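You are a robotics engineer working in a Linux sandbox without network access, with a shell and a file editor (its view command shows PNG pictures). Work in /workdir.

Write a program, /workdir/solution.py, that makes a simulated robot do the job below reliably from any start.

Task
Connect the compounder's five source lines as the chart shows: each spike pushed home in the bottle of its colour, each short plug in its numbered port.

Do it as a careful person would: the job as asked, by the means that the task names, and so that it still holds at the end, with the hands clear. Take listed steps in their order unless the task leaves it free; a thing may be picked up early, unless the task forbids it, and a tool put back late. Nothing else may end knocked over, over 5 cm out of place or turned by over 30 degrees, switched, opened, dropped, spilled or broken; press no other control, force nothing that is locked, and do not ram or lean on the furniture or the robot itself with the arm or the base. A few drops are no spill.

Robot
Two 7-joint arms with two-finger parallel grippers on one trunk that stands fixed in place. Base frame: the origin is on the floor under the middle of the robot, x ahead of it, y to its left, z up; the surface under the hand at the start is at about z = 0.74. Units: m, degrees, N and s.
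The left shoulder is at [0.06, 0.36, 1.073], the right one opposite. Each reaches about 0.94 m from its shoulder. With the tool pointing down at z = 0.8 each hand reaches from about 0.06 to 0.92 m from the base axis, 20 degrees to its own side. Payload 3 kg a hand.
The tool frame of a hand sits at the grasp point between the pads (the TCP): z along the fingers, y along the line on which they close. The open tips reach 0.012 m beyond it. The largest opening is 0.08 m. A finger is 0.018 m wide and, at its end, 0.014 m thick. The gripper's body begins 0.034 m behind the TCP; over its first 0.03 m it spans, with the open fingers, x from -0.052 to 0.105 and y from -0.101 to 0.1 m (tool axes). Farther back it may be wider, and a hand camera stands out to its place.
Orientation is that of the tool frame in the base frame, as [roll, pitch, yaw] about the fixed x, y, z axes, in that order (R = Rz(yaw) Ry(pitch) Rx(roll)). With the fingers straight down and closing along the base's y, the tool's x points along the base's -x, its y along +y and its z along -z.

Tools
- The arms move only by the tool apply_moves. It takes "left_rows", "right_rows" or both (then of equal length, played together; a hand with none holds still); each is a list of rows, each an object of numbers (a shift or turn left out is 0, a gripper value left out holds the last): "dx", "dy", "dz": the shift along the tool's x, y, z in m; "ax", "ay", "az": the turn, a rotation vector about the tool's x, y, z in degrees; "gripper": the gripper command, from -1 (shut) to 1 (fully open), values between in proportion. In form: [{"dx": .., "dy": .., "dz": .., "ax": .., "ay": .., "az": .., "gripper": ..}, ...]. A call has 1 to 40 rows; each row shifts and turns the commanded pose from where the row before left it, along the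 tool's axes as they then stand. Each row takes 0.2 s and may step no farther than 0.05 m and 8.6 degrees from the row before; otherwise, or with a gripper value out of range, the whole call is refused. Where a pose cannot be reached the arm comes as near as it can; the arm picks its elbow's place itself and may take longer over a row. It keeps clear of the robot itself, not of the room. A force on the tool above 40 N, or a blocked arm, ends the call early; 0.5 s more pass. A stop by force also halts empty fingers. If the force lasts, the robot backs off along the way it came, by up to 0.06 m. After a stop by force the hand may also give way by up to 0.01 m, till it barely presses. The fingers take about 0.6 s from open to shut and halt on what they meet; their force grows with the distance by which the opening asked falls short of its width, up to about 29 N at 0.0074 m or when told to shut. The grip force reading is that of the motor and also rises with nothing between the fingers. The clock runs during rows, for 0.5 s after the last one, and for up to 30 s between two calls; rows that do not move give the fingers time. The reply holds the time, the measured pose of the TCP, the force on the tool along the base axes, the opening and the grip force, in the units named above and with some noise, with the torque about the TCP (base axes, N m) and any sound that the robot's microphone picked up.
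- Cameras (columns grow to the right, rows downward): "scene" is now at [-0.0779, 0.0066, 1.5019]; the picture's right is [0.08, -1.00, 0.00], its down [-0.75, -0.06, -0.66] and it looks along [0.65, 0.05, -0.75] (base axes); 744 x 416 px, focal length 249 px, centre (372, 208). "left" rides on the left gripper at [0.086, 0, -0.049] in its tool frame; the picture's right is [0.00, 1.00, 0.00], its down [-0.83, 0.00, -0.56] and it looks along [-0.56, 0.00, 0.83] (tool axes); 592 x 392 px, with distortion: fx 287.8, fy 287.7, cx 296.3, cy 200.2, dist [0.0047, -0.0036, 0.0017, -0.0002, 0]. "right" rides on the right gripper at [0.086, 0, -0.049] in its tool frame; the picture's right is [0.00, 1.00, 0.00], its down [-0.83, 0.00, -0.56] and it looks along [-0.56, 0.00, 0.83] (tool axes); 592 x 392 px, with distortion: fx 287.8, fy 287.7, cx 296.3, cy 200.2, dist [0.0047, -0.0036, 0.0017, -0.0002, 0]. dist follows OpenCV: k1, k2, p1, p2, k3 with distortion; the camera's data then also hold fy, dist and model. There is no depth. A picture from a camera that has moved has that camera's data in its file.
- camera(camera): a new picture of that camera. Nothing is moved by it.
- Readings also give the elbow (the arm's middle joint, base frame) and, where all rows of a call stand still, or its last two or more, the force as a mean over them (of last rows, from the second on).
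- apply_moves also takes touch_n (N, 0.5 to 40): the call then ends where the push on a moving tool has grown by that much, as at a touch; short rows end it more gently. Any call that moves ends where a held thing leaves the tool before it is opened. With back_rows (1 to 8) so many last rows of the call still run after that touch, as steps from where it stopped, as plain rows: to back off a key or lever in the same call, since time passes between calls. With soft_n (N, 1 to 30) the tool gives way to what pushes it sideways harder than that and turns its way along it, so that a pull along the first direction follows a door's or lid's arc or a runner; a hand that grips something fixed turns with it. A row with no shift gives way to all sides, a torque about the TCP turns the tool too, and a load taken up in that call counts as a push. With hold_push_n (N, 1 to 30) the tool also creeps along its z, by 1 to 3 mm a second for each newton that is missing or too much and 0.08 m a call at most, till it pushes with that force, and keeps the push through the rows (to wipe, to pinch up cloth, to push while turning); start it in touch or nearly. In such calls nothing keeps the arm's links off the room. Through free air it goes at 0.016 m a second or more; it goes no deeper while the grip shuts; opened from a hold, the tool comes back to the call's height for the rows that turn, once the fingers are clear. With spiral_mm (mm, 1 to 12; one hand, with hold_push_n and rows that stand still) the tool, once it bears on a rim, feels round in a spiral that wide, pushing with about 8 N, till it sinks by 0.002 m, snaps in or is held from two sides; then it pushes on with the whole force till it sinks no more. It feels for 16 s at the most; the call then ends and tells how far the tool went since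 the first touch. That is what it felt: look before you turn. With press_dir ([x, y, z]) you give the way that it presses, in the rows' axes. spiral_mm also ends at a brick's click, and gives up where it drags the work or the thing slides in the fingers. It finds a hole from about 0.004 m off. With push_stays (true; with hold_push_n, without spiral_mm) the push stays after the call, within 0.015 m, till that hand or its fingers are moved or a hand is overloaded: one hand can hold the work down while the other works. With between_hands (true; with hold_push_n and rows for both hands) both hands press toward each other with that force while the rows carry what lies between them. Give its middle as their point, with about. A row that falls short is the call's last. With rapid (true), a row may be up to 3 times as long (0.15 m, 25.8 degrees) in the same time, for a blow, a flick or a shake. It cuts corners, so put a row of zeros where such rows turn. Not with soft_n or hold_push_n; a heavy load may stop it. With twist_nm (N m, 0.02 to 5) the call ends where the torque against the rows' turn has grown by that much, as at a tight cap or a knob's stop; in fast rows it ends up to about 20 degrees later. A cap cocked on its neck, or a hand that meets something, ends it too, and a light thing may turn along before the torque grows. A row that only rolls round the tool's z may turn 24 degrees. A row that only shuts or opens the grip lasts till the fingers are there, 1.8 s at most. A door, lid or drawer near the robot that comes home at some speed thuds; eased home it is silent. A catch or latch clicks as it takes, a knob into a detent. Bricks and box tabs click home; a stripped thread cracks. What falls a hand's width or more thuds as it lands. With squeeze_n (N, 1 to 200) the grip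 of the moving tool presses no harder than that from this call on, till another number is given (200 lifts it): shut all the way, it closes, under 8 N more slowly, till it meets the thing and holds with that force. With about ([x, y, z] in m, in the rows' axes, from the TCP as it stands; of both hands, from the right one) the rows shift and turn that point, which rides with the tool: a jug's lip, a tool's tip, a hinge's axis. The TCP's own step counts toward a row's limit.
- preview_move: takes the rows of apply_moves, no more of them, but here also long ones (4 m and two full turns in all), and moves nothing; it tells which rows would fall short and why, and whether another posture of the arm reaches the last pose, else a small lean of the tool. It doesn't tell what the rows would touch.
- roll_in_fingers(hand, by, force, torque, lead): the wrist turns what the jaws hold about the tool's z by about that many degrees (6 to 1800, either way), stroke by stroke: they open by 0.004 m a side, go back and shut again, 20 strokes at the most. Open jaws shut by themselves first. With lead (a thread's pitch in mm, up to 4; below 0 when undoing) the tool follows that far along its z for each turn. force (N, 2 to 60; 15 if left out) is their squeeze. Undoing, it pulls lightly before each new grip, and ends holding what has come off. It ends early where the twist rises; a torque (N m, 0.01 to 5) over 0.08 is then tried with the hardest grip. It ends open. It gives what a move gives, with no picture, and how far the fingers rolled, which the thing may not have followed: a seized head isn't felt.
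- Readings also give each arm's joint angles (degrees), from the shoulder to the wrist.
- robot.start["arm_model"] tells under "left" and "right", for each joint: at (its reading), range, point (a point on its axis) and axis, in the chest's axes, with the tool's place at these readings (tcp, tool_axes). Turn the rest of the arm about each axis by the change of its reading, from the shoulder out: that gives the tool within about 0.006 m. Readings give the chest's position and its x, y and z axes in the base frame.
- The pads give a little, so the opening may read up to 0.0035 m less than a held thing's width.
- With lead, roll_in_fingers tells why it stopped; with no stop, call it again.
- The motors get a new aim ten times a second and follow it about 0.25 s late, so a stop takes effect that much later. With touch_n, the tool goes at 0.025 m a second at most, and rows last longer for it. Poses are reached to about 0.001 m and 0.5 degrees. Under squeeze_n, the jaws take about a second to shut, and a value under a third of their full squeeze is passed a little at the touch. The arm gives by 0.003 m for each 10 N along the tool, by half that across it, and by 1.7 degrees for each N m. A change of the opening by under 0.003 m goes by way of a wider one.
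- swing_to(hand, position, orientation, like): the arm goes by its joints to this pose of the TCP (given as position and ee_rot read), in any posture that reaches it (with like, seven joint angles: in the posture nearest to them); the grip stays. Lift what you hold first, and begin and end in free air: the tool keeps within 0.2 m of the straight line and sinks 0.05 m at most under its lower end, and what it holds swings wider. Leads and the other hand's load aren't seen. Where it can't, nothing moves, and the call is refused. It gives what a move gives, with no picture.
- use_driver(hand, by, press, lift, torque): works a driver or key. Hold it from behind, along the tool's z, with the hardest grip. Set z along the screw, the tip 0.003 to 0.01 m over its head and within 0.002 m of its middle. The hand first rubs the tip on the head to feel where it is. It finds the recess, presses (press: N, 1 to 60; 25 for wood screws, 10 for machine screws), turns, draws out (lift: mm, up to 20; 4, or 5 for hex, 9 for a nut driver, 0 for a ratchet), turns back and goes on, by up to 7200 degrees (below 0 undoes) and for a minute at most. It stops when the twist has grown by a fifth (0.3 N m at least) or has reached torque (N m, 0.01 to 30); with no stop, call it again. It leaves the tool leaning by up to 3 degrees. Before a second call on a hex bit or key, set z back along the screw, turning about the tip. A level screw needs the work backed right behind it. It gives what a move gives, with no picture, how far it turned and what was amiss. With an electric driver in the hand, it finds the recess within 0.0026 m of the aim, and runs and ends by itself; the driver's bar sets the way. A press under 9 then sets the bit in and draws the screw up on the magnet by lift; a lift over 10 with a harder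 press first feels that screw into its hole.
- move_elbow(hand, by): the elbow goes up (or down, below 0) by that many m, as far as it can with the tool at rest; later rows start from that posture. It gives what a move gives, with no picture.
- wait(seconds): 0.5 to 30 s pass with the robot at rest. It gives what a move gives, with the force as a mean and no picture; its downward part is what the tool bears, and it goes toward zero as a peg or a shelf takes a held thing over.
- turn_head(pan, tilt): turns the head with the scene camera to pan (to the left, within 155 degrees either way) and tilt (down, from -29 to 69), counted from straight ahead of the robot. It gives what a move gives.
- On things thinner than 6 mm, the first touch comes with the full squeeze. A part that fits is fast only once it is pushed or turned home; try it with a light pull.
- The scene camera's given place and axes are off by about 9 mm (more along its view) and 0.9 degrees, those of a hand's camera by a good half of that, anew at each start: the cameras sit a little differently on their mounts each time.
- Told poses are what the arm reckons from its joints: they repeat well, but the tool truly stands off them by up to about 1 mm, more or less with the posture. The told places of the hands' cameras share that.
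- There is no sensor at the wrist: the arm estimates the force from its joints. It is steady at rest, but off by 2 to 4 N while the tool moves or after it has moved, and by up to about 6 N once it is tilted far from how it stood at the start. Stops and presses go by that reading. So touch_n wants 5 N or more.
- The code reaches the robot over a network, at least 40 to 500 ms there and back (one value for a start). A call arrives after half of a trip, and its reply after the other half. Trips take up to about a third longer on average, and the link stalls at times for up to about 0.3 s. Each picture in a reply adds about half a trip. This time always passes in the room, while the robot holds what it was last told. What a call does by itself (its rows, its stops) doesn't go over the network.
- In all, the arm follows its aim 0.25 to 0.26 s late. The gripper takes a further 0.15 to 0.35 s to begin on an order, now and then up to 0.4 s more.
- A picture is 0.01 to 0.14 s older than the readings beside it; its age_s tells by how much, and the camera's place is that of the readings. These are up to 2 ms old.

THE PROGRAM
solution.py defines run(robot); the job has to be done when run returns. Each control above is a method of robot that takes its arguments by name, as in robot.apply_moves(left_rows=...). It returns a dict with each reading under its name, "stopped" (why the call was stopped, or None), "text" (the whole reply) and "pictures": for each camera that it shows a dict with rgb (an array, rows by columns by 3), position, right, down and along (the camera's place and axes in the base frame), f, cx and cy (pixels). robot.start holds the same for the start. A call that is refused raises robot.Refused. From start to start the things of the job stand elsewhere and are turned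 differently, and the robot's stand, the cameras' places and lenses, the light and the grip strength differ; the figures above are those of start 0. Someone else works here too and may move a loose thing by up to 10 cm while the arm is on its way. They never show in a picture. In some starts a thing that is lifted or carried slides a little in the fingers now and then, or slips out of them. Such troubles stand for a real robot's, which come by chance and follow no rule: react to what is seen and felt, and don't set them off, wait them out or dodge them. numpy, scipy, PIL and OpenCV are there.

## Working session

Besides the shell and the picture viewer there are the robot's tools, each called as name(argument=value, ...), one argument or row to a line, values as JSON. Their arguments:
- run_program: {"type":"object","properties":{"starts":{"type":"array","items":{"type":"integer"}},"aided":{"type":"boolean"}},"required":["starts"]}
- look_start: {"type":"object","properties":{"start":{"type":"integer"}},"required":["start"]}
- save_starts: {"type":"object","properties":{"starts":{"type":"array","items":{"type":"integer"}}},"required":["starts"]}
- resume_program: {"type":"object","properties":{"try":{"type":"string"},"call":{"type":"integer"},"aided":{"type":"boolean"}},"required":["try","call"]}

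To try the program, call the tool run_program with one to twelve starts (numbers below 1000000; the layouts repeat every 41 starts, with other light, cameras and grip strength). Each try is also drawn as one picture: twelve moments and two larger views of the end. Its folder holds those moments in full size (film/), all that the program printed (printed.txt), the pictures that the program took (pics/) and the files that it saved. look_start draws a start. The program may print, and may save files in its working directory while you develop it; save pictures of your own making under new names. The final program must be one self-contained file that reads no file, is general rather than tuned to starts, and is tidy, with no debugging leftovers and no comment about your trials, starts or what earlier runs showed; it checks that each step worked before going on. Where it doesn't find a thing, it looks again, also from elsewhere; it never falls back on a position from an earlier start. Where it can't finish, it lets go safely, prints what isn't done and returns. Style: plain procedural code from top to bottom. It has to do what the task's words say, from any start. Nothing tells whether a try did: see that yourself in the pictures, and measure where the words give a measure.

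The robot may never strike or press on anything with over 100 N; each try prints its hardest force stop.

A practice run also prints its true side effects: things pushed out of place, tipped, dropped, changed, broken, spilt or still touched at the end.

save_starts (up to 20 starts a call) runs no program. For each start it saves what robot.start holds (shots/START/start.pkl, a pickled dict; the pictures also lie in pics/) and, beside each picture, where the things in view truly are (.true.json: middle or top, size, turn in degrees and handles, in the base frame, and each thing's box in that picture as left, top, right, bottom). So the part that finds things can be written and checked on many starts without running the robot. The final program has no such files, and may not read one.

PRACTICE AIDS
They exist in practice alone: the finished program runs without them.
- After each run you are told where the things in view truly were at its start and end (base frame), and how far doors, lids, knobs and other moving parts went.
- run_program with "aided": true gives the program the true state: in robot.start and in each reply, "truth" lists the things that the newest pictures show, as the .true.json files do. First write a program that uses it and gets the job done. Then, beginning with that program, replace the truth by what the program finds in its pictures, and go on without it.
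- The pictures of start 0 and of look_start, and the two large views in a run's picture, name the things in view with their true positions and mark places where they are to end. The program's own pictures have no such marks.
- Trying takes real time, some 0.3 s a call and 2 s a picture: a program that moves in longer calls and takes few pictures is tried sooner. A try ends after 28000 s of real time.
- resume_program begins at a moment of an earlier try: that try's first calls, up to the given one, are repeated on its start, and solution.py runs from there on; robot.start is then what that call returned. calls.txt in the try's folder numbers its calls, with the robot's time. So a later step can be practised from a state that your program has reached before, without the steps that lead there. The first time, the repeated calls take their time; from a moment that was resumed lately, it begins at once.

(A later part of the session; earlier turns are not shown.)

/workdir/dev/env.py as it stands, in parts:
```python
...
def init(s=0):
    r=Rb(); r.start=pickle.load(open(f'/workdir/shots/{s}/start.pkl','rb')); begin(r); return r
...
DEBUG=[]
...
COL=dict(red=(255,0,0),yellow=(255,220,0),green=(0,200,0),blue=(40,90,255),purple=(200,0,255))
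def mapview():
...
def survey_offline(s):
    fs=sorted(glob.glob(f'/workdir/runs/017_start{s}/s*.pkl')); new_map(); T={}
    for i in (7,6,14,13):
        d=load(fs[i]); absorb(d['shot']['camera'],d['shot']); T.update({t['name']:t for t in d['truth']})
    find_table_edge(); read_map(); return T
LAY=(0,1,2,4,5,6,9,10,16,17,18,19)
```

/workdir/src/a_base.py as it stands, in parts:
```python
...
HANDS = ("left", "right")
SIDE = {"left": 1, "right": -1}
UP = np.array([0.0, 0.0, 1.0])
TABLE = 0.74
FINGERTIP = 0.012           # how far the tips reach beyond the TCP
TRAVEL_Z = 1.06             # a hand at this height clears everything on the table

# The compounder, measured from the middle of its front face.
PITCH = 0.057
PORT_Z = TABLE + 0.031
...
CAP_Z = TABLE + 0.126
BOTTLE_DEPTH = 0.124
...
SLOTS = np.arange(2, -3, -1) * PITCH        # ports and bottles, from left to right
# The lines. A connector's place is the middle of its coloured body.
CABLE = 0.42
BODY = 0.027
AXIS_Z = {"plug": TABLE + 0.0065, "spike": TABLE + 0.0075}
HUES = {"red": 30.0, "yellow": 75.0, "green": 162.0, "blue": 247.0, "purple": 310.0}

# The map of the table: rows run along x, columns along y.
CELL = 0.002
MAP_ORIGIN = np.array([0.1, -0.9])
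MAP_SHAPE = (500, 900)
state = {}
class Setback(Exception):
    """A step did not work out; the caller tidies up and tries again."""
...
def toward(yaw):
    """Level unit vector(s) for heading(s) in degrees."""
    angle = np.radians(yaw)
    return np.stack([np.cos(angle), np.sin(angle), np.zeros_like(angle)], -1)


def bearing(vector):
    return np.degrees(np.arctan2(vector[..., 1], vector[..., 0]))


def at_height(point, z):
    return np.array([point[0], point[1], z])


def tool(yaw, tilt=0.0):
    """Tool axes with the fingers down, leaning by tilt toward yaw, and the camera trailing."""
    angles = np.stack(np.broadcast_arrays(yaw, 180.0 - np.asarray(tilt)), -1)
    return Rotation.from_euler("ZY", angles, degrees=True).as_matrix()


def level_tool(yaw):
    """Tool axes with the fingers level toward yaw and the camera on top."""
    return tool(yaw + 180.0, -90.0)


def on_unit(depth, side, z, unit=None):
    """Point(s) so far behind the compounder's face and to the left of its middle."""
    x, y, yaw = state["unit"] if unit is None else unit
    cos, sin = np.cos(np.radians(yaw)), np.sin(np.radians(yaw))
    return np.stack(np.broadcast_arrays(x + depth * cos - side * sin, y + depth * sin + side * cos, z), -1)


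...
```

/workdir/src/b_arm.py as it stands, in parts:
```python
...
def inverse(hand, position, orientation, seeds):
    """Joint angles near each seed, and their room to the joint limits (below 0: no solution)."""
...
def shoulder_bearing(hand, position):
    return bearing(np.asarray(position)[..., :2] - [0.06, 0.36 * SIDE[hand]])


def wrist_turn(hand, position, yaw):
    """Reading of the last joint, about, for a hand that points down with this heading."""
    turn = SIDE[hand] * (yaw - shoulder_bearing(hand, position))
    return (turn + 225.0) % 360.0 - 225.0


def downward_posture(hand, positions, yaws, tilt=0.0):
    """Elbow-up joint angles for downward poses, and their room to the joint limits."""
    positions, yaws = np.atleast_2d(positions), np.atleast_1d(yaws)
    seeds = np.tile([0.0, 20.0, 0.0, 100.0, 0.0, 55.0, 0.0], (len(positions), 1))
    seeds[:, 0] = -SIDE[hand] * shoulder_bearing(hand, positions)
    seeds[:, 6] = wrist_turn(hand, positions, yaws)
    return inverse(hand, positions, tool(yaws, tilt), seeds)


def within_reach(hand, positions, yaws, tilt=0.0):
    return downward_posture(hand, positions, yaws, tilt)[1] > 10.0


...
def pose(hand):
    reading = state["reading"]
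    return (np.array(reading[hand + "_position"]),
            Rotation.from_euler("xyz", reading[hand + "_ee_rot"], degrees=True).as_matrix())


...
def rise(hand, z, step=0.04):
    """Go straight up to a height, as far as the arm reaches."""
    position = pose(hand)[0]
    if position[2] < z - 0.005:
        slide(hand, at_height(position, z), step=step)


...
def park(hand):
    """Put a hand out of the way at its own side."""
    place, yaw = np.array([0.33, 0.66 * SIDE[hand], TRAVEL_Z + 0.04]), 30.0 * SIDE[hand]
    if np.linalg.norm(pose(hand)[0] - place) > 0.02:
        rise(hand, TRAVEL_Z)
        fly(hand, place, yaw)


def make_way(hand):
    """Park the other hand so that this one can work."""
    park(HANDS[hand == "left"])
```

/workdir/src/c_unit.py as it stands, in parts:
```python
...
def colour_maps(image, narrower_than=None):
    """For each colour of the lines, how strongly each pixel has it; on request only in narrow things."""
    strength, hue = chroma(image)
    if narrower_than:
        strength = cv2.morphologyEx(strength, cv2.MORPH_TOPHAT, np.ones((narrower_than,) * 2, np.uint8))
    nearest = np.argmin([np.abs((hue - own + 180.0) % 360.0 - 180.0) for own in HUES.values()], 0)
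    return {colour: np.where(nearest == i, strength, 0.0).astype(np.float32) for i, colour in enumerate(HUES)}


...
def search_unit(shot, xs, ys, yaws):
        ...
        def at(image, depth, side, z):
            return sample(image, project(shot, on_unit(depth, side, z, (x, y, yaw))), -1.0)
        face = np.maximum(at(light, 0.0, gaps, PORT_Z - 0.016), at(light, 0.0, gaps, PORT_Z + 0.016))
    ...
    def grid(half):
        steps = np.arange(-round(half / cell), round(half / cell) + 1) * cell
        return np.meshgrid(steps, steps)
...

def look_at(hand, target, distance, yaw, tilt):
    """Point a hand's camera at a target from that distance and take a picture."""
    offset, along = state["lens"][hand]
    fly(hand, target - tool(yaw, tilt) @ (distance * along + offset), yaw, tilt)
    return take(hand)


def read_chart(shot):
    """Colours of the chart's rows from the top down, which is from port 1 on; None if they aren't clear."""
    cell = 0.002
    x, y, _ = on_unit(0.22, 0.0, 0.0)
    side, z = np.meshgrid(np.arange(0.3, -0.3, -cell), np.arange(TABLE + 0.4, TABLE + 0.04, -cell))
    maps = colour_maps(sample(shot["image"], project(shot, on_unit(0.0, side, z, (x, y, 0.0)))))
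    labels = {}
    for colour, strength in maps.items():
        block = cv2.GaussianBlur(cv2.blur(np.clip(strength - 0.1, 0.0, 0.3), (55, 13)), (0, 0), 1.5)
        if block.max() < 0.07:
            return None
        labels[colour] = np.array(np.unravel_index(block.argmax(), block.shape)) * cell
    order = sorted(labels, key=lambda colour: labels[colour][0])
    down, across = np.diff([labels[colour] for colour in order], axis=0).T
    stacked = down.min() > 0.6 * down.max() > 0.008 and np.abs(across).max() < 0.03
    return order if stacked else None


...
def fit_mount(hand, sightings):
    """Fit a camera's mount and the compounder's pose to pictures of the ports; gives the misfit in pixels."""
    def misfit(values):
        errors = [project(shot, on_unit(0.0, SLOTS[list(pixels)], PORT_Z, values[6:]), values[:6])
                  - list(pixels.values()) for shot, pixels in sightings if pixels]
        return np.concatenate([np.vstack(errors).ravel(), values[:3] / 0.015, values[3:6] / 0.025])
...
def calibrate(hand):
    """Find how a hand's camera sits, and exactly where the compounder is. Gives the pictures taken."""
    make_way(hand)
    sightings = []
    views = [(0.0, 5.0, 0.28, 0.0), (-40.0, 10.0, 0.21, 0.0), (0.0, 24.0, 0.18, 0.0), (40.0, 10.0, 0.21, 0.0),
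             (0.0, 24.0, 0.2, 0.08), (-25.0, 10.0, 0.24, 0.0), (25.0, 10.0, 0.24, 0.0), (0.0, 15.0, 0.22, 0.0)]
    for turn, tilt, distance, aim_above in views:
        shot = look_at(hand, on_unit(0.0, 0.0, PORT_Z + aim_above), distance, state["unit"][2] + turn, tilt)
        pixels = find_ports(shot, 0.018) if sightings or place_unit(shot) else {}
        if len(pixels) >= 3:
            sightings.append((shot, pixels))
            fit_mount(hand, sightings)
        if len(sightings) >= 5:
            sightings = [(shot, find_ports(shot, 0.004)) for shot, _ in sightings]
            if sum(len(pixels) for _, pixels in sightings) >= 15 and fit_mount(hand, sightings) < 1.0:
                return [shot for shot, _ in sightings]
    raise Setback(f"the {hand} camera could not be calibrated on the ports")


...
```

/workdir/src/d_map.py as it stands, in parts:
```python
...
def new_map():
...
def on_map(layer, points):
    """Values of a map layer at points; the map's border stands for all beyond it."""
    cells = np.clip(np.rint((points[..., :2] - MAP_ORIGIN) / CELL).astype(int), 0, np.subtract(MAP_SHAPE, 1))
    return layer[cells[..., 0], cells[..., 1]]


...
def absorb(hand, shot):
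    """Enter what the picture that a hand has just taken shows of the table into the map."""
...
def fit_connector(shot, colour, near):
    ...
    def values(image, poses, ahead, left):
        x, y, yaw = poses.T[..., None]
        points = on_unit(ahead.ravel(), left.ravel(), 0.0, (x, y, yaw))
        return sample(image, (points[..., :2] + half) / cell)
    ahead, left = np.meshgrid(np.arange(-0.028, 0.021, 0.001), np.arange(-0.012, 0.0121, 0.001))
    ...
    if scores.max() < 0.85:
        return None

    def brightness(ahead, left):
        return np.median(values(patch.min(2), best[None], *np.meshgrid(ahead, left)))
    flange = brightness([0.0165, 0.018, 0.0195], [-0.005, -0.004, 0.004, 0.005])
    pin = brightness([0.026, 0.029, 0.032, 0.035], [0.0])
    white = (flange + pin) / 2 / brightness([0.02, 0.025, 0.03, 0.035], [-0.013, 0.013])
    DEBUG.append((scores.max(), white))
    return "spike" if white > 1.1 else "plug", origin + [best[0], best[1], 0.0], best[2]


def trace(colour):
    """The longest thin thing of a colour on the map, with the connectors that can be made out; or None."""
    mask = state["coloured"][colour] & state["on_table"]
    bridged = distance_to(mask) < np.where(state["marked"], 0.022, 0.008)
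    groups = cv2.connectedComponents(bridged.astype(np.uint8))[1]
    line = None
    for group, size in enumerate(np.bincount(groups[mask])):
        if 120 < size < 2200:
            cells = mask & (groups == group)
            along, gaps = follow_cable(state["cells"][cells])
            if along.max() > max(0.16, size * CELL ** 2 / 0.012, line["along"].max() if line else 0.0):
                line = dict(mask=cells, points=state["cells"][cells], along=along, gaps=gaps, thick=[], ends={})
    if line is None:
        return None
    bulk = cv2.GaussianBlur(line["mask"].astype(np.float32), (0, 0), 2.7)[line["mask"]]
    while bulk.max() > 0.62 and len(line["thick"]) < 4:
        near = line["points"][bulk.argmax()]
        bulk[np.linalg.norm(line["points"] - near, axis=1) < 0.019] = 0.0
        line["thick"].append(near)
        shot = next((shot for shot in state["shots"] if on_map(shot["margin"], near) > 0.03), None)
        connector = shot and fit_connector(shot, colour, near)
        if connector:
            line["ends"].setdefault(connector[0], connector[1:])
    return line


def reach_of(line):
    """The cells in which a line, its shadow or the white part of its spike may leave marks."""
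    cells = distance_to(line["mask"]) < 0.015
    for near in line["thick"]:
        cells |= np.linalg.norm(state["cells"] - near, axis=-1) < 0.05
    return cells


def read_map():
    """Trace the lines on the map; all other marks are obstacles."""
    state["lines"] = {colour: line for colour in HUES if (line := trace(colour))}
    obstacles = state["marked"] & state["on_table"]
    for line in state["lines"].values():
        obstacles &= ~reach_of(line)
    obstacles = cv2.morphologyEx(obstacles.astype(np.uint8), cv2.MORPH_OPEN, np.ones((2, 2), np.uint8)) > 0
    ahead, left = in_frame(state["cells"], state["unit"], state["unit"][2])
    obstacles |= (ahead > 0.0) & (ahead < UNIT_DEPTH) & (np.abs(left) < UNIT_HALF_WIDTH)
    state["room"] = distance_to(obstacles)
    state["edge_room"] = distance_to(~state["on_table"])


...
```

```bash
cd /workdir && df -h . | tail -1 && python - <<'E'
import re
a=open('src/a_base.py').read()
old=a[a.index('def on_unit('):]
a=a.replace(old,'''def in_base(frame, ahead, left, z):
    """Point(s) so far ahead and to the left of a frame on the table, which is (x, y, yaw)."""
    x, y, yaw = frame
    cos, sin = np.cos(np.radians(yaw)), np.sin(np.radians(yaw))
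    return np.stack(np.broadcast_arrays(x + ahead * cos - left * sin, y + ahead * sin + left * cos, z), -1)


def in_frame(frame, points):
    """How far points lie ahead and to the left of a frame on the table."""
    x, y, yaw = frame
    cos, sin = np.cos(np.radians(yaw)), np.sin(np.radians(yaw))
    dx, dy = points[..., 0] - x, points[..., 1] - y
    return dx * cos + dy * sin, dy * cos - dx * sin


def frames(points, yaws):
    """A column of frames, to be used with a row of offsets or points."""
    return points[:, :1], points[:, 1:2], yaws[:, None]


def on_unit(depth, side, z):
    """Point(s) so far behind the compounder's face and to the left of its middle."""
    return in_base(state["unit"], depth, side, z)
''')
a=a.replace('''    return np.array([point[0], point[1], z])
''','''    return np.asarray(point) * [1.0, 1.0, 0.0] + z * UP


def level_distance(first, second):
    return np.linalg.norm((first - second)[..., :2], axis=-1)


def angle_between(first, second):
    return np.abs((first - second + 180.0) % 360.0 - 180.0)
''').replace("def at_height(point, z):","def at_height(point, z):").replace("+ z * UP","+ np.asarray(z)[..., None] * UP")
a=a.replace('''TRAVEL_Z = 1.06             # a hand at this height clears everything on the table
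''','''
# Heights of the TCP.
GRASP_Z = TABLE + FINGERTIP + 0.0015
LOOK_Z = TABLE + 0.125      # for the last look before a grasp
HOVER_Z = TABLE + 0.22      # clears the bottles
TRAVEL_Z = TABLE + 0.32     # clears everything on the table
''')
a=a.replace('''AXIS_Z = {"plug": TABLE + 0.0065, "spike": TABLE + 0.0075}
''','''AXIS_Z = {"plug": TABLE + 0.0065, "spike": TABLE + 0.0075}
WIDTH = {"plug": 0.015, "spike": 0.017}
TIP = {"plug": 0.0215, "spike": 0.0395}     # how far the pin's tip is ahead of the place
HOME = {"plug": 0.0124, "spike": 0.019}     # how far the place is from the face or the cap when home
GRIP_BACK = {"plug": 0.003, "spike": 0.0}   # how far behind the place the fingers hold it
''')
open('src/a_base.py','w').write(a)
c=open('src/c_unit.py').read()
c=c.replace("on_unit(depth, side, z, (x, y, yaw))","in_base((x, y, yaw), depth, side, z)")
c=c.replace("on_unit(0.0, side, z, (x, y, 0.0))","in_base((x, y, 0.0), 0.0, side, z)")
c=c.replace("on_unit(0.0, SLOTS[list(pixels)], PORT_Z, values[6:])","in_base(values[6:], 0.0, SLOTS[list(pixels)], PORT_Z)")
c=c.replace("np.abs((hue - own + 180.0) % 360.0 - 180.0)","angle_between(hue, own)")
c=c.replace("    make_way(hand)\n","    use(hand)\n")
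c=c.replace('''and fit_mount(hand, sightings) < 1.0:
''','''and fit_mount(hand, sightings) < 1.0:
                state["units"][hand] = state["unit"]
''')
open('src/c_unit.py','w').write(c)
b=open('src/b_arm.py').read()
b=b[:b.index('def make_way')]+'''def use(hand):
    """Go on with this hand: park the other, and take the compounder to be where this one measured it."""
    park(HANDS[hand == "left"])
    state["hand"] = hand
    state["unit"] = state["units"].get(hand, state["unit"])
'''
b=b.replace("positions, yaws = np.atleast_2d(positions), np.atleast_1d(yaws)","positions = np.atleast_2d(positions)\n    yaws = np.broadcast_to(yaws, len(positions))")
open('src/b_arm.py','w').write(b)
d=open('src/d_map.py').read()
d=d.replace('''        x, y, yaw = poses.T[..., None]
        points = on_unit(ahead.ravel(), left.ravel(), 0.0, (x, y, yaw))
''','''        points = in_base(frames(poses, poses[:, 2]), ahead.ravel(), left.ravel(), 0.0)
''').replace('in_frame(state["cells"], state["unit"], state["unit"][2])','in_frame(state["unit"], state["cells"])').replace("    DEBUG.append((scores.max(), white))\n","")
d=d.replace('''        cells |= np.linalg.norm(state["cells"] - near, axis=-1) < 0.05
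''','''        cells |= level_distance(state["cells"], near) < 0.05
''').replace('np.linalg.norm(line["points"] - near, axis=1)','level_distance(line["points"], near)')
d+='''

def survey(hand, target):
    """Look down on a part of the table and bring the map up to date."""
    use(hand)
    rise(hand, HOVER_Z)
    offset, along = state["lens"][hand]
    tilts = np.arange(-30.0, 16.0, 5.0)
    usable = within_reach(hand, target - tool(0.0, tilts) @ (0.4 * along + offset), 0.0, tilts)
    absorb(hand, look_at(hand, target, 0.4, 0.0, tilts[usable.argmax()], width=0.08))
    read_map()


def survey_side(hand):
    """Look at the table beside the compounder and in front of it, on a hand's own side."""
    middle = state["unit"][1]
    survey(hand, np.array([0.68, middle + 0.31 * SIDE[hand], TABLE]))
    survey(hand, np.array([0.38, middle + 0.22 * SIDE[hand], TABLE]))
'''
open('src/d_map.py','w').write(d)
c=open('src/c_unit.py').read()
c=c.replace("def look_at(hand, target, distance, yaw, tilt):","def look_at(hand, target, distance, yaw, tilt, width=None):").replace("(distance * along + offset), yaw, tilt)","(distance * along + offset), yaw, tilt, width=width)")
open('src/c_unit.py','w').write(c)
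E
cat > src/e_plan.py <<'E'


# ---------------------------------------------------------------- planning

def port_of(colour, before=0.0):
    return on_unit(-before, SLOTS[state["chart"].index(colour)], PORT_Z)


def cap_of(colour):
    return on_unit(BOTTLE_DEPTH, SLOTS[state["bottles"].index(colour)], CAP_Z)


def anchor_of(colour):
    """Where a line's cable leaves its seated end, or None if it is loose."""
    if (colour, "plug") in state["seated"]:
        return port_of(colour, 0.04)
    if (colour, "spike") in state["seated"]:
        return cap_of(colour) + 0.05 * UP
    return None


def turning_point(colour):
    """The place in front of the compounder where a hand turns level for this line's spike, and back."""
    return at_height((port_of(colour) + cap_of(colour)) / 2 - 0.18 * toward(state["unit"][2]), HOVER_Z)


def level_posture(hand, colour):
    """Best heading and joint angles for a level hand at a bottle, with their worth; None if there are none."""
    turns = np.repeat([-12.0, -6.0, 0.0, 6.0, 12.0], 24)
    yaws = state["unit"][2] + turns
    angles = LEVEL_POSTURE + np.random.default_rng(0).normal(0.0, 20.0, (len(turns), 7))
    margins = []
    for place in (cap_of(colour) + 0.06 * UP, cap_of(colour) + 0.02 * UP, turning_point(colour)):
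        angles, margin = inverse(hand, place, level_tool(yaws), angles)
        margins.append(margin)
    margin = np.min(margins[1:], 0)
    worth = np.minimum(margin, 30.0) - 0.05 * np.abs(angles - LEVEL_POSTURE).max(1) - 0.5 * np.abs(turns)
    best = np.where(margin > 8.0, worth, -np.inf).argmax()
    return (yaws[best], angles[best], worth[best]) if margin[best] > 8.0 else None


def plan_seating():
    """Note for each connector which hands can seat it, the better one first."""
    state["level"] = {(hand, colour): level_posture(hand, colour) for hand in HANDS for colour in HUES}
    state["able"] = {}
    for colour in HUES:
        state["able"][colour, "plug"] = [hand for hand in HANDS
                                         if within_reach(hand, port_of(colour, 0.01), state["unit"][2])[0]]
        state["able"][colour, "spike"] = sorted((hand for hand in HANDS if state["level"][hand, colour]),
                                                key=lambda hand: -state["level"][hand, colour][2])


def hand_room(points, yaws):
    """How far the body and camera of a hand that is down on the table stay from all obstacles."""
    body = np.meshgrid(np.linspace(-0.03, 0.03, 4), np.linspace(-0.101, 0.101, 11))
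    camera = np.meshgrid(np.linspace(-0.105, 0.052, 9), np.linspace(-0.05, 0.05, 6))
    ahead, left = (np.r_[a.ravel(), b.ravel()] for a, b in zip(body, camera))
    return on_map(state["room"], in_base(frames(points, yaws), ahead, left, 0.0)).min(1)


def can_grasp(hand, points, yaws):
    return within_reach(hand, at_height(points, GRASP_Z), yaws) & within_reach(hand, at_height(points, HOVER_Z), yaws)


def white_parts(line):
    """Points on the flange and pin of a line's spike."""
    if "spike" not in line["ends"]:
        return np.zeros((0, 3))
    place, yaw = line["ends"]["spike"]
    return in_base((*place[:2], yaw), np.array([0.022, 0.022, 0.022, 0.028, 0.034, 0.039]),
                   np.array([-0.008, 0.0, 0.008, 0.0, 0.0, 0.0]), TABLE)


def other_lines(colour):
    """Points on all lines but this one."""
    return np.vstack([[[-1.0, 0.0, TABLE]]] + [part for other, line in state["lines"].items() if other != colour
                                               for part in (line["points"], white_parts(line))])


def lies_under(colour, other):
    """Whether another line crosses over this one: it was laid later, or it makes a gap in this one."""
    line, later = state["lines"][colour], state["laid"][other] - state["laid"][colour]
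    spots = line["points"] if later > 0 else line["gaps"] if later == 0 else []
    return other != colour and len(spots) > 0 and cdist(spots, state["lines"][other]["points"]).min() < 0.004


def connector_grasp(colour, kind):
    """Hand, point, heading and opening for a connector that can be picked up and seated; else None."""
    line = state["lines"].get(colour)
    if not line or kind not in line["ends"]:
        return None
    place, yaw = line["ends"][kind]
    point, width = place - GRIP_BACK[kind] * toward(yaw), WIDTH[kind] + 0.008
    own = np.vstack([line["points"], white_parts(line)])
    for points, half_width in ((own, 0.014), (other_lines(colour), 0.0)):
        ahead, left = np.abs(in_frame((*point[:2], yaw), points))
        if np.any((ahead < 0.012) & (left >= half_width) & (left < width / 2 + 0.0155)):
            return None
    ahead, left = in_frame((*place[:2], yaw), other_lines(colour))
    if np.any((ahead > -0.025) & (ahead < TIP[kind] + 0.002) & (np.abs(left) < 0.008)):
        return None
    if hand_room(point[None], np.array([yaw]))[0] < 0.012:
        return None
    hands = [hand for hand in state["able"][colour, kind] if can_grasp(hand, point, yaw)[0]]
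    if kind == "plug" or state["hand"] in hands and level_distance(pose(state["hand"])[0], point) < 0.03:
        hands.sort(key=lambda hand: level_distance(pose(hand)[0], point) > 0.03 and -SIDE[hand] * point[1] + 1.0)
    return (hands[0], point, yaw, width) if hands else None


def hanging_lengths(colour, point):
    """How much of a line hangs down from a pinch at this point, and how much is left toward its seated end."""
    line, anchor = state["lines"][colour], anchor_of(colour)
    along = line["along"][cdist(np.atleast_2d(point)[:, :2], line["points"][:, :2]).argmin(1)]
    sides = np.array([along, line["along"].max() - along])
    if anchor is None:
        return LINE - sides.min(0), np.inf
    first, last = line["points"][[line["along"].argmin(), line["along"].argmax()]]
    free = sides[int(level_distance(first, anchor) < level_distance(last, anchor))] + 0.02
    return free, LINE - 0.06 - free


def cable_grasp(colour):
    """Hand, point, heading and opening to pinch a line's cable; None if there is no room anywhere."""
    line = state["lines"].get(colour)
    if not line:
        return None
    own = line["points"]
    picks = np.argsort(line["along"])[::10]
    near = cdist(own[picks], own) < 0.007
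    spots, along = near @ own / near.sum(1, keepdims=True), line["along"][picks]
    lying = cdist(spots, np.array(line["thick"] + [own[line["along"].argmin()], own[line["along"].argmax()]])).min(1)
    usable = (lying > 0.035) & (cdist(spots, other_lines(colour)).min(1) > 0.012)
    if anchor_of(colour) is not None:
        usable &= level_distance(spots, anchor_of(colour)) > 0.1
    if not usable.any():
        return None
    turns = np.arange(0.0, 360.0, 15.0)
    spots, along, yaws = (np.repeat(spots[usable], len(turns), 0), np.repeat(along[usable], len(turns)),
                          np.tile(turns, usable.sum()))
    rest = np.vstack([white_parts(line), other_lines(colour)])
    rest = rest[cdist(rest, own[picks]).min(1) < 0.05]
    ahead, left = np.abs(in_frame(frames(spots, yaws), np.vstack([own, rest])))
    strand = np.abs(np.r_[line["along"], np.full(len(rest), np.inf)] - along[:, None]) < 0.04
    widths = np.maximum(2.0 * np.where(strand & (ahead < 0.011), left, 0.0).max(1) + 0.01, 0.022)
    spare = np.where(~strand & (ahead < 0.013), left, 1.0).min(1) - widths / 2 - 0.014
    room = hand_room(spots, yaws)
    wanted = LINE / 2 if anchor_of(colour) is None else 0.09
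    worth = (6.0 * np.minimum(spare, 0.008) + 3.0 * np.minimum(room, 0.035) - 3.0 * widths
             - 0.5 * np.abs(hanging_lengths(colour, spots)[0] - wanted))
    options = np.flatnonzero((widths < 0.056) & (spare > 0.002) & (room > 0.012))
    options = options[np.argsort(-worth[options])][:200]
    best = (-np.inf, None)
    for hand in HANDS if len(options) else ():
        position, orientation = pose(hand)
        stays = ((level_distance(spots[options], position) < 0.012)
                 & (angle_between(yaws[options], bearing(-orientation[:, 0])) < 16.0))
        worths = np.where(can_grasp(hand, spots[options], yaws[options]),
                          worth[options] + 0.05 * stays + 0.05 * SIDE[hand] * spots[options, 1], -np.inf)
        i = options[worths.argmax()]
        if worths.max() > best[0]:
            best = (worths.max(), (hand, spots[i], yaws[i], widths[i]))
    return best[1]


def table_spots():
    """Spots on the free table that have room for a hand all round."""
    spots = state["cells"][::12, ::12].reshape(-1, 3)
    return spots[(on_map(state["room"], spots) > 0.11) & (on_map(state["edge_room"], spots) > 0.05)
                 & (spots[:, 0] < 0.72)]


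def lane_worth(colour, landings, finishes):
    """How good it is to lay a line from each landing of its free end to the hand's finish."""
    others = cKDTree(other_lines(colour)[:, :2])
    lanes = landings[:, None] + np.linspace(0.0, 0.75, 8)[:, None] * (finishes - landings)[:, None]
    free = np.minimum(others.query(lanes[..., :2])[0], 0.09)
    return (free[:, :2].mean(1) + 0.5 * np.minimum(free, 0.04).mean(1)
            + 0.7 * np.minimum(on_map(state["room"], landings), 0.17)
            + 0.7 * np.minimum(on_map(state["edge_room"], landings), 0.1)
            + np.minimum(on_map(state["room"], lanes).min(1), 0.04))


def best_option(worth, tests):
    """Index of the option of most worth that passes the tests, which are costly; None if there is none."""
    order = np.argsort(-worth)[:np.isfinite(worth).sum()]
    for batch in np.split(order, range(120, len(order), 120))[:12] if len(order) else ():
        passed = tests(batch)
        if passed.any():
            return batch[passed.argmax()]
    return None


def fetchable(colour, kind, landings, yaws):
    """Whether a hand that can seat the connector can also pick it up there, if it lands a little off."""
    result = np.zeros(len(landings), bool)
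    for hand in state["able"][colour, kind]:
        result |= np.all([within_reach(hand, at_height(landings + 0.04 * toward(shoulder_bearing(hand, landings)),
                                                       HOVER_Z), yaws + turn) for turn in (-18.0, 18.0)], 0)
    return result


def spike_lane(hand, colour):
    """Where to let the spike land while the plug goes to its port, and the hand's heading over it."""
    port = port_of(colour, 0.04)
    landings = table_spots()
    yaws, lengths = bearing(port - landings), level_distance(port, landings)
    fan = state["unit"][2] - 32.0 * SLOTS[state["chart"].index(colour)] / PITCH
    worth = (lane_worth(colour, landings, port) - 0.0003 * angle_between(yaws, fan) + 0.25 * np.minimum(lengths, 0.33))
    worth[(lengths < 0.17) | (lengths > 0.36) | (angle_between(yaws, state["unit"][2]) > 95.0)] = -np.inf
    overhead = at_height(landings + 0.06 * toward(yaws), CARRY_Z)
    for needs_fetching in (True, False):
        i = best_option(worth, lambda i: within_reach(hand, overhead[i], yaws[i]) & (
            fetchable(colour, "spike", landings[i], yaws[i] + 180.0) if needs_fetching else True))
        if i is not None:
            return overhead[i], yaws[i]
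    raise Setback(f"there is no free lane for the {colour} line")


def cable_lane(hand, colour, kind, hang, tether):
    """Where to let a pinched line land, where the hand finishes, and its heading, so that an end lies well."""
    turns = np.arange(0.0, 360.0, 30.0)
    spots = table_spots()
    landings, outward = np.repeat(spots, len(turns), 0), np.tile(turns, len(spots))
    finishes = landings - 0.8 * hang * toward(outward)
    landings, finishes, outward = np.tile(landings, (2, 1)), np.tile(finishes, (2, 1)), np.tile(outward, 2)
    yaws = outward + np.repeat([90.0, -90.0], len(outward) // 2)
    overhead = at_height(landings, TABLE + hang + 0.06)
    worth = (lane_worth(colour, landings, finishes) - 0.03 * level_distance(landings, pose(hand)[0])
             - 0.00004 * angle_between(yaws, bearing(-pose(hand)[1][:, 0]))
             + 0.5 * np.minimum(cKDTree(other_lines(colour)[:, :2]).query(finishes[:, :2])[0], 0.05))
    worth[(hand_room(finishes, yaws) < 0.025) | (on_map(state["edge_room"], finishes) < 0.06)] = -np.inf
    anchor = anchor_of(colour)
    if anchor is not None:
        worth -= 0.0003 * angle_between(outward, bearing(landings - anchor))
        worth[np.maximum(*(np.linalg.norm(p - anchor, axis=1) for p in (overhead, finishes))) > tether] = -np.inf
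    for needs_fetching in (True, False):
        i = best_option(worth, lambda i: (
            within_reach(hand, overhead[i], yaws[i]) & can_grasp(hand, finishes[i], yaws[i])
            & (np.abs(wrist_turn(hand, overhead[i], yaws[i]) - wrist_turn(hand, finishes[i], yaws[i])) < 120.0)
            & (fetchable(colour, kind, landings[i], outward[i]) if needs_fetching else True)))
        if i is not None:
            return overhead[i], finishes[i], yaws[i]
    raise Setback(f"there is no free place for the {colour} line")
E
python - <<'E'
a=open('/workdir/src/a_base.py').read()
a=a.replace('''TRAVEL_Z = TABLE + 0.32     # clears everything on the table
''','''TRAVEL_Z = TABLE + 0.32     # clears everything on the table
CARRY_Z = TABLE + 0.48      # a line that is held by its plug hangs free

# Joint angles, about, of an arm in front of the compounder with its fingers level and down.
LEVEL_POSTURE = np.array([60.0, 60.0, -40.0, 95.0, -125.0, 43.0, 0.0])
DOWN_POSTURE = np.array([20.0, 0.0, 10.0, 120.0, 0.0, 50.0, 30.0])
''').replace("CABLE = 0.42\n","LINE = 0.5\n")
open('/workdir/src/a_base.py','w').write(a)
E
cat > src/z_main.py <<'E'


def begin(robot):
    start = robot.start
    state.update(robot=robot, reading=start, sounds=[], model=start["arm_model"], lens={},
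                 chest=np.array(start["chest position"]), chest_axes=np.array(start["chest axes"]).T,
                 mount={camera: np.zeros(6) for camera in ("scene",) + HANDS}, units={}, hand="left",
                 seated=set(), laid=dict.fromkeys(HUES, 0), held=None)
    for hand in HANDS:
        position, orientation = pose(hand)
        camera = start["pictures"][hand]
        state["lens"][hand] = (orientation.T @ (camera["position"] - position), orientation.T @ camera["along"])
    new_map()
E
cat > dev/t4.py <<'E'
exec(open('dev/env.py').read())
ims=[]
px=lambda p:(int(round((p[1]-MAP_ORIGIN[1])/CELL)),int(round((p[0]-MAP_ORIGIN[0])/CELL)))
for s in LAY:
    init(s); T=survey_offline(s); t0=time.time(); state['chart']=['yellow','green','red','purple','blue']; state['bottles']=['red','yellow','blue','green','purple']
    plan_seating(); o=f'{s} {time.time()-t0:.1f}s '+''.join(''.join(h[0] for h in state['able'][c,'spike'])+',' for c in state['bottles']); im=mapview()
    for c in HUES:
        t0=time.time(); g=connector_grasp(c,'plug'); u=[k[0] for k in HUES if lies_under(c,k)]
        o+=f' | {c[0]}{"<"+"".join(u) if u else ""} '
        if g:
            o+='direct '+g[0][0]
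            try: ov,yw=spike_lane(g[0],c); cv2.line(im,px(ov-0.06*toward(yw)),px(port_of(c)),COL[c],1)
            except Setback as e: o+=' NOLANE'
        else:
            g=cable_grasp(c)
            if g:
                hang,te=hanging_lengths(c,g[1]); o+=f'pinch {g[0][0]} w{g[3]:.3f} h{hang[0]:.2f}'
                try: ov,fi,yw=cable_lane(g[0],c,'plug',hang[0],te); cv2.arrowedLine(im,px(fi),px(ov),COL[c],2)
                except Setback as e: o+=' NOLANE'
            else: o+='NONE'
        if g:
            for A,B in (((-.03,.03,.03,-.03),(-.1,-.1,.1,.1)),((-.105,.052,.052,-.105),(-.05,-.05,.05,.05))):
                cv2.polylines(im,[np.array([px(p) for p in in_base((*g[1][:2],g[2]),np.array(A),np.array(B),0)])],True,COL[c],1)
    print(o,f'{time.time()-t0:.1f}s'); ims.append(im[::-1,::-1])
grid(ims,3,'v/a.png',0.72)
E
python dev/t4.py
```

```text
/dev/vda        252G  2.1G   80G   3% /
0 0.6s rl,rl,lr,lr,lr, | r pinch r w0.022 h0.27 | y direct l | g pinch r w0.024 h0.29 | b direct r | p pinch l w0.022 h0.26 0.3s
1 0.5s rl,rl,lr,lr,lr, | r direct r | y direct l | g NONE | b<g direct r | p pinch l w0.022 h0.27 0.4s
2 0.6s l,rl,rl,rl,rl, | r pinch r w0.022 h0.26 | y<p pinch l w0.022 h0.26 | g pinch r w0.022 h0.27 | b pinch r w0.023 h0.28 | p<y pinch l w0.024 h0.27 0.3s
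4 0.6s lr,lr,lr,lr,lr, | r pinch r w0.022 h0.43 | y pinch l w0.022 h0.27 | g pinch r w0.022 h0.27 | b<r direct r | p pinch l w0.022 h0.27 0.3s
5 0.6s rl,rl,lr,rl,lr, | r direct r | y direct l | g pinch r w0.022 h0.27 | b direct r | p pinch l w0.022 h0.27 0.3s
6 0.6s rl,rl,lr,lr,lr, | r direct r | y pinch l w0.022 h0.27 | g pinch r w0.022 h0.26 | b pinch r w0.022 h0.27 | p<y pinch l w0.022 h0.33 0.3s
9 0.6s l,rl,rl,rl,rl, | r pinch r w0.022 h0.26 | y<p pinch l w0.028 h0.27 | g pinch r w0.022 h0.27 | b pinch r w0.022 h0.29 | p pinch l w0.022 h0.26 0.3s
10 0.6s rl,rl,rl,rl,lr, | r pinch r w0.022 h0.27 | y pinch l w0.022 h0.26 | g<r pinch r w0.022 h0.28 | b direct r | p pinch l w0.022 h0.26 0.3s
16 0.6s l,rl,rl,rl,rl, | r pinch r w0.022 h0.26 | y pinch l w0.022 h0.26 | g pinch r w0.048 h0.44 | b direct r | p pinch l w0.022 h0.27 0.3s
17 0.6s rl,rl,rl,rl,lr, | r<b direct r | y pinch l w0.023 h0.27 | g NONE | b<r pinch r w0.022 h0.31 | p<y pinch l w0.024 h0.42 0.3s
18 0.6s rl,rl,rl,rl,rl, | r pinch r w0.022 h0.30 | y direct l | g<r pinch r w0.022 h0.27 | b direct r | p pinch l w0.027 h0.26 0.3s
19 0.6s rl,rl,lr,rl,lr, | r<b direct r | y pinch l w0.030 h0.30 | g pinch r w0.024 h0.26 | b<r direct r | p<y pinch l w0.022 h0.26 0.3s
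```

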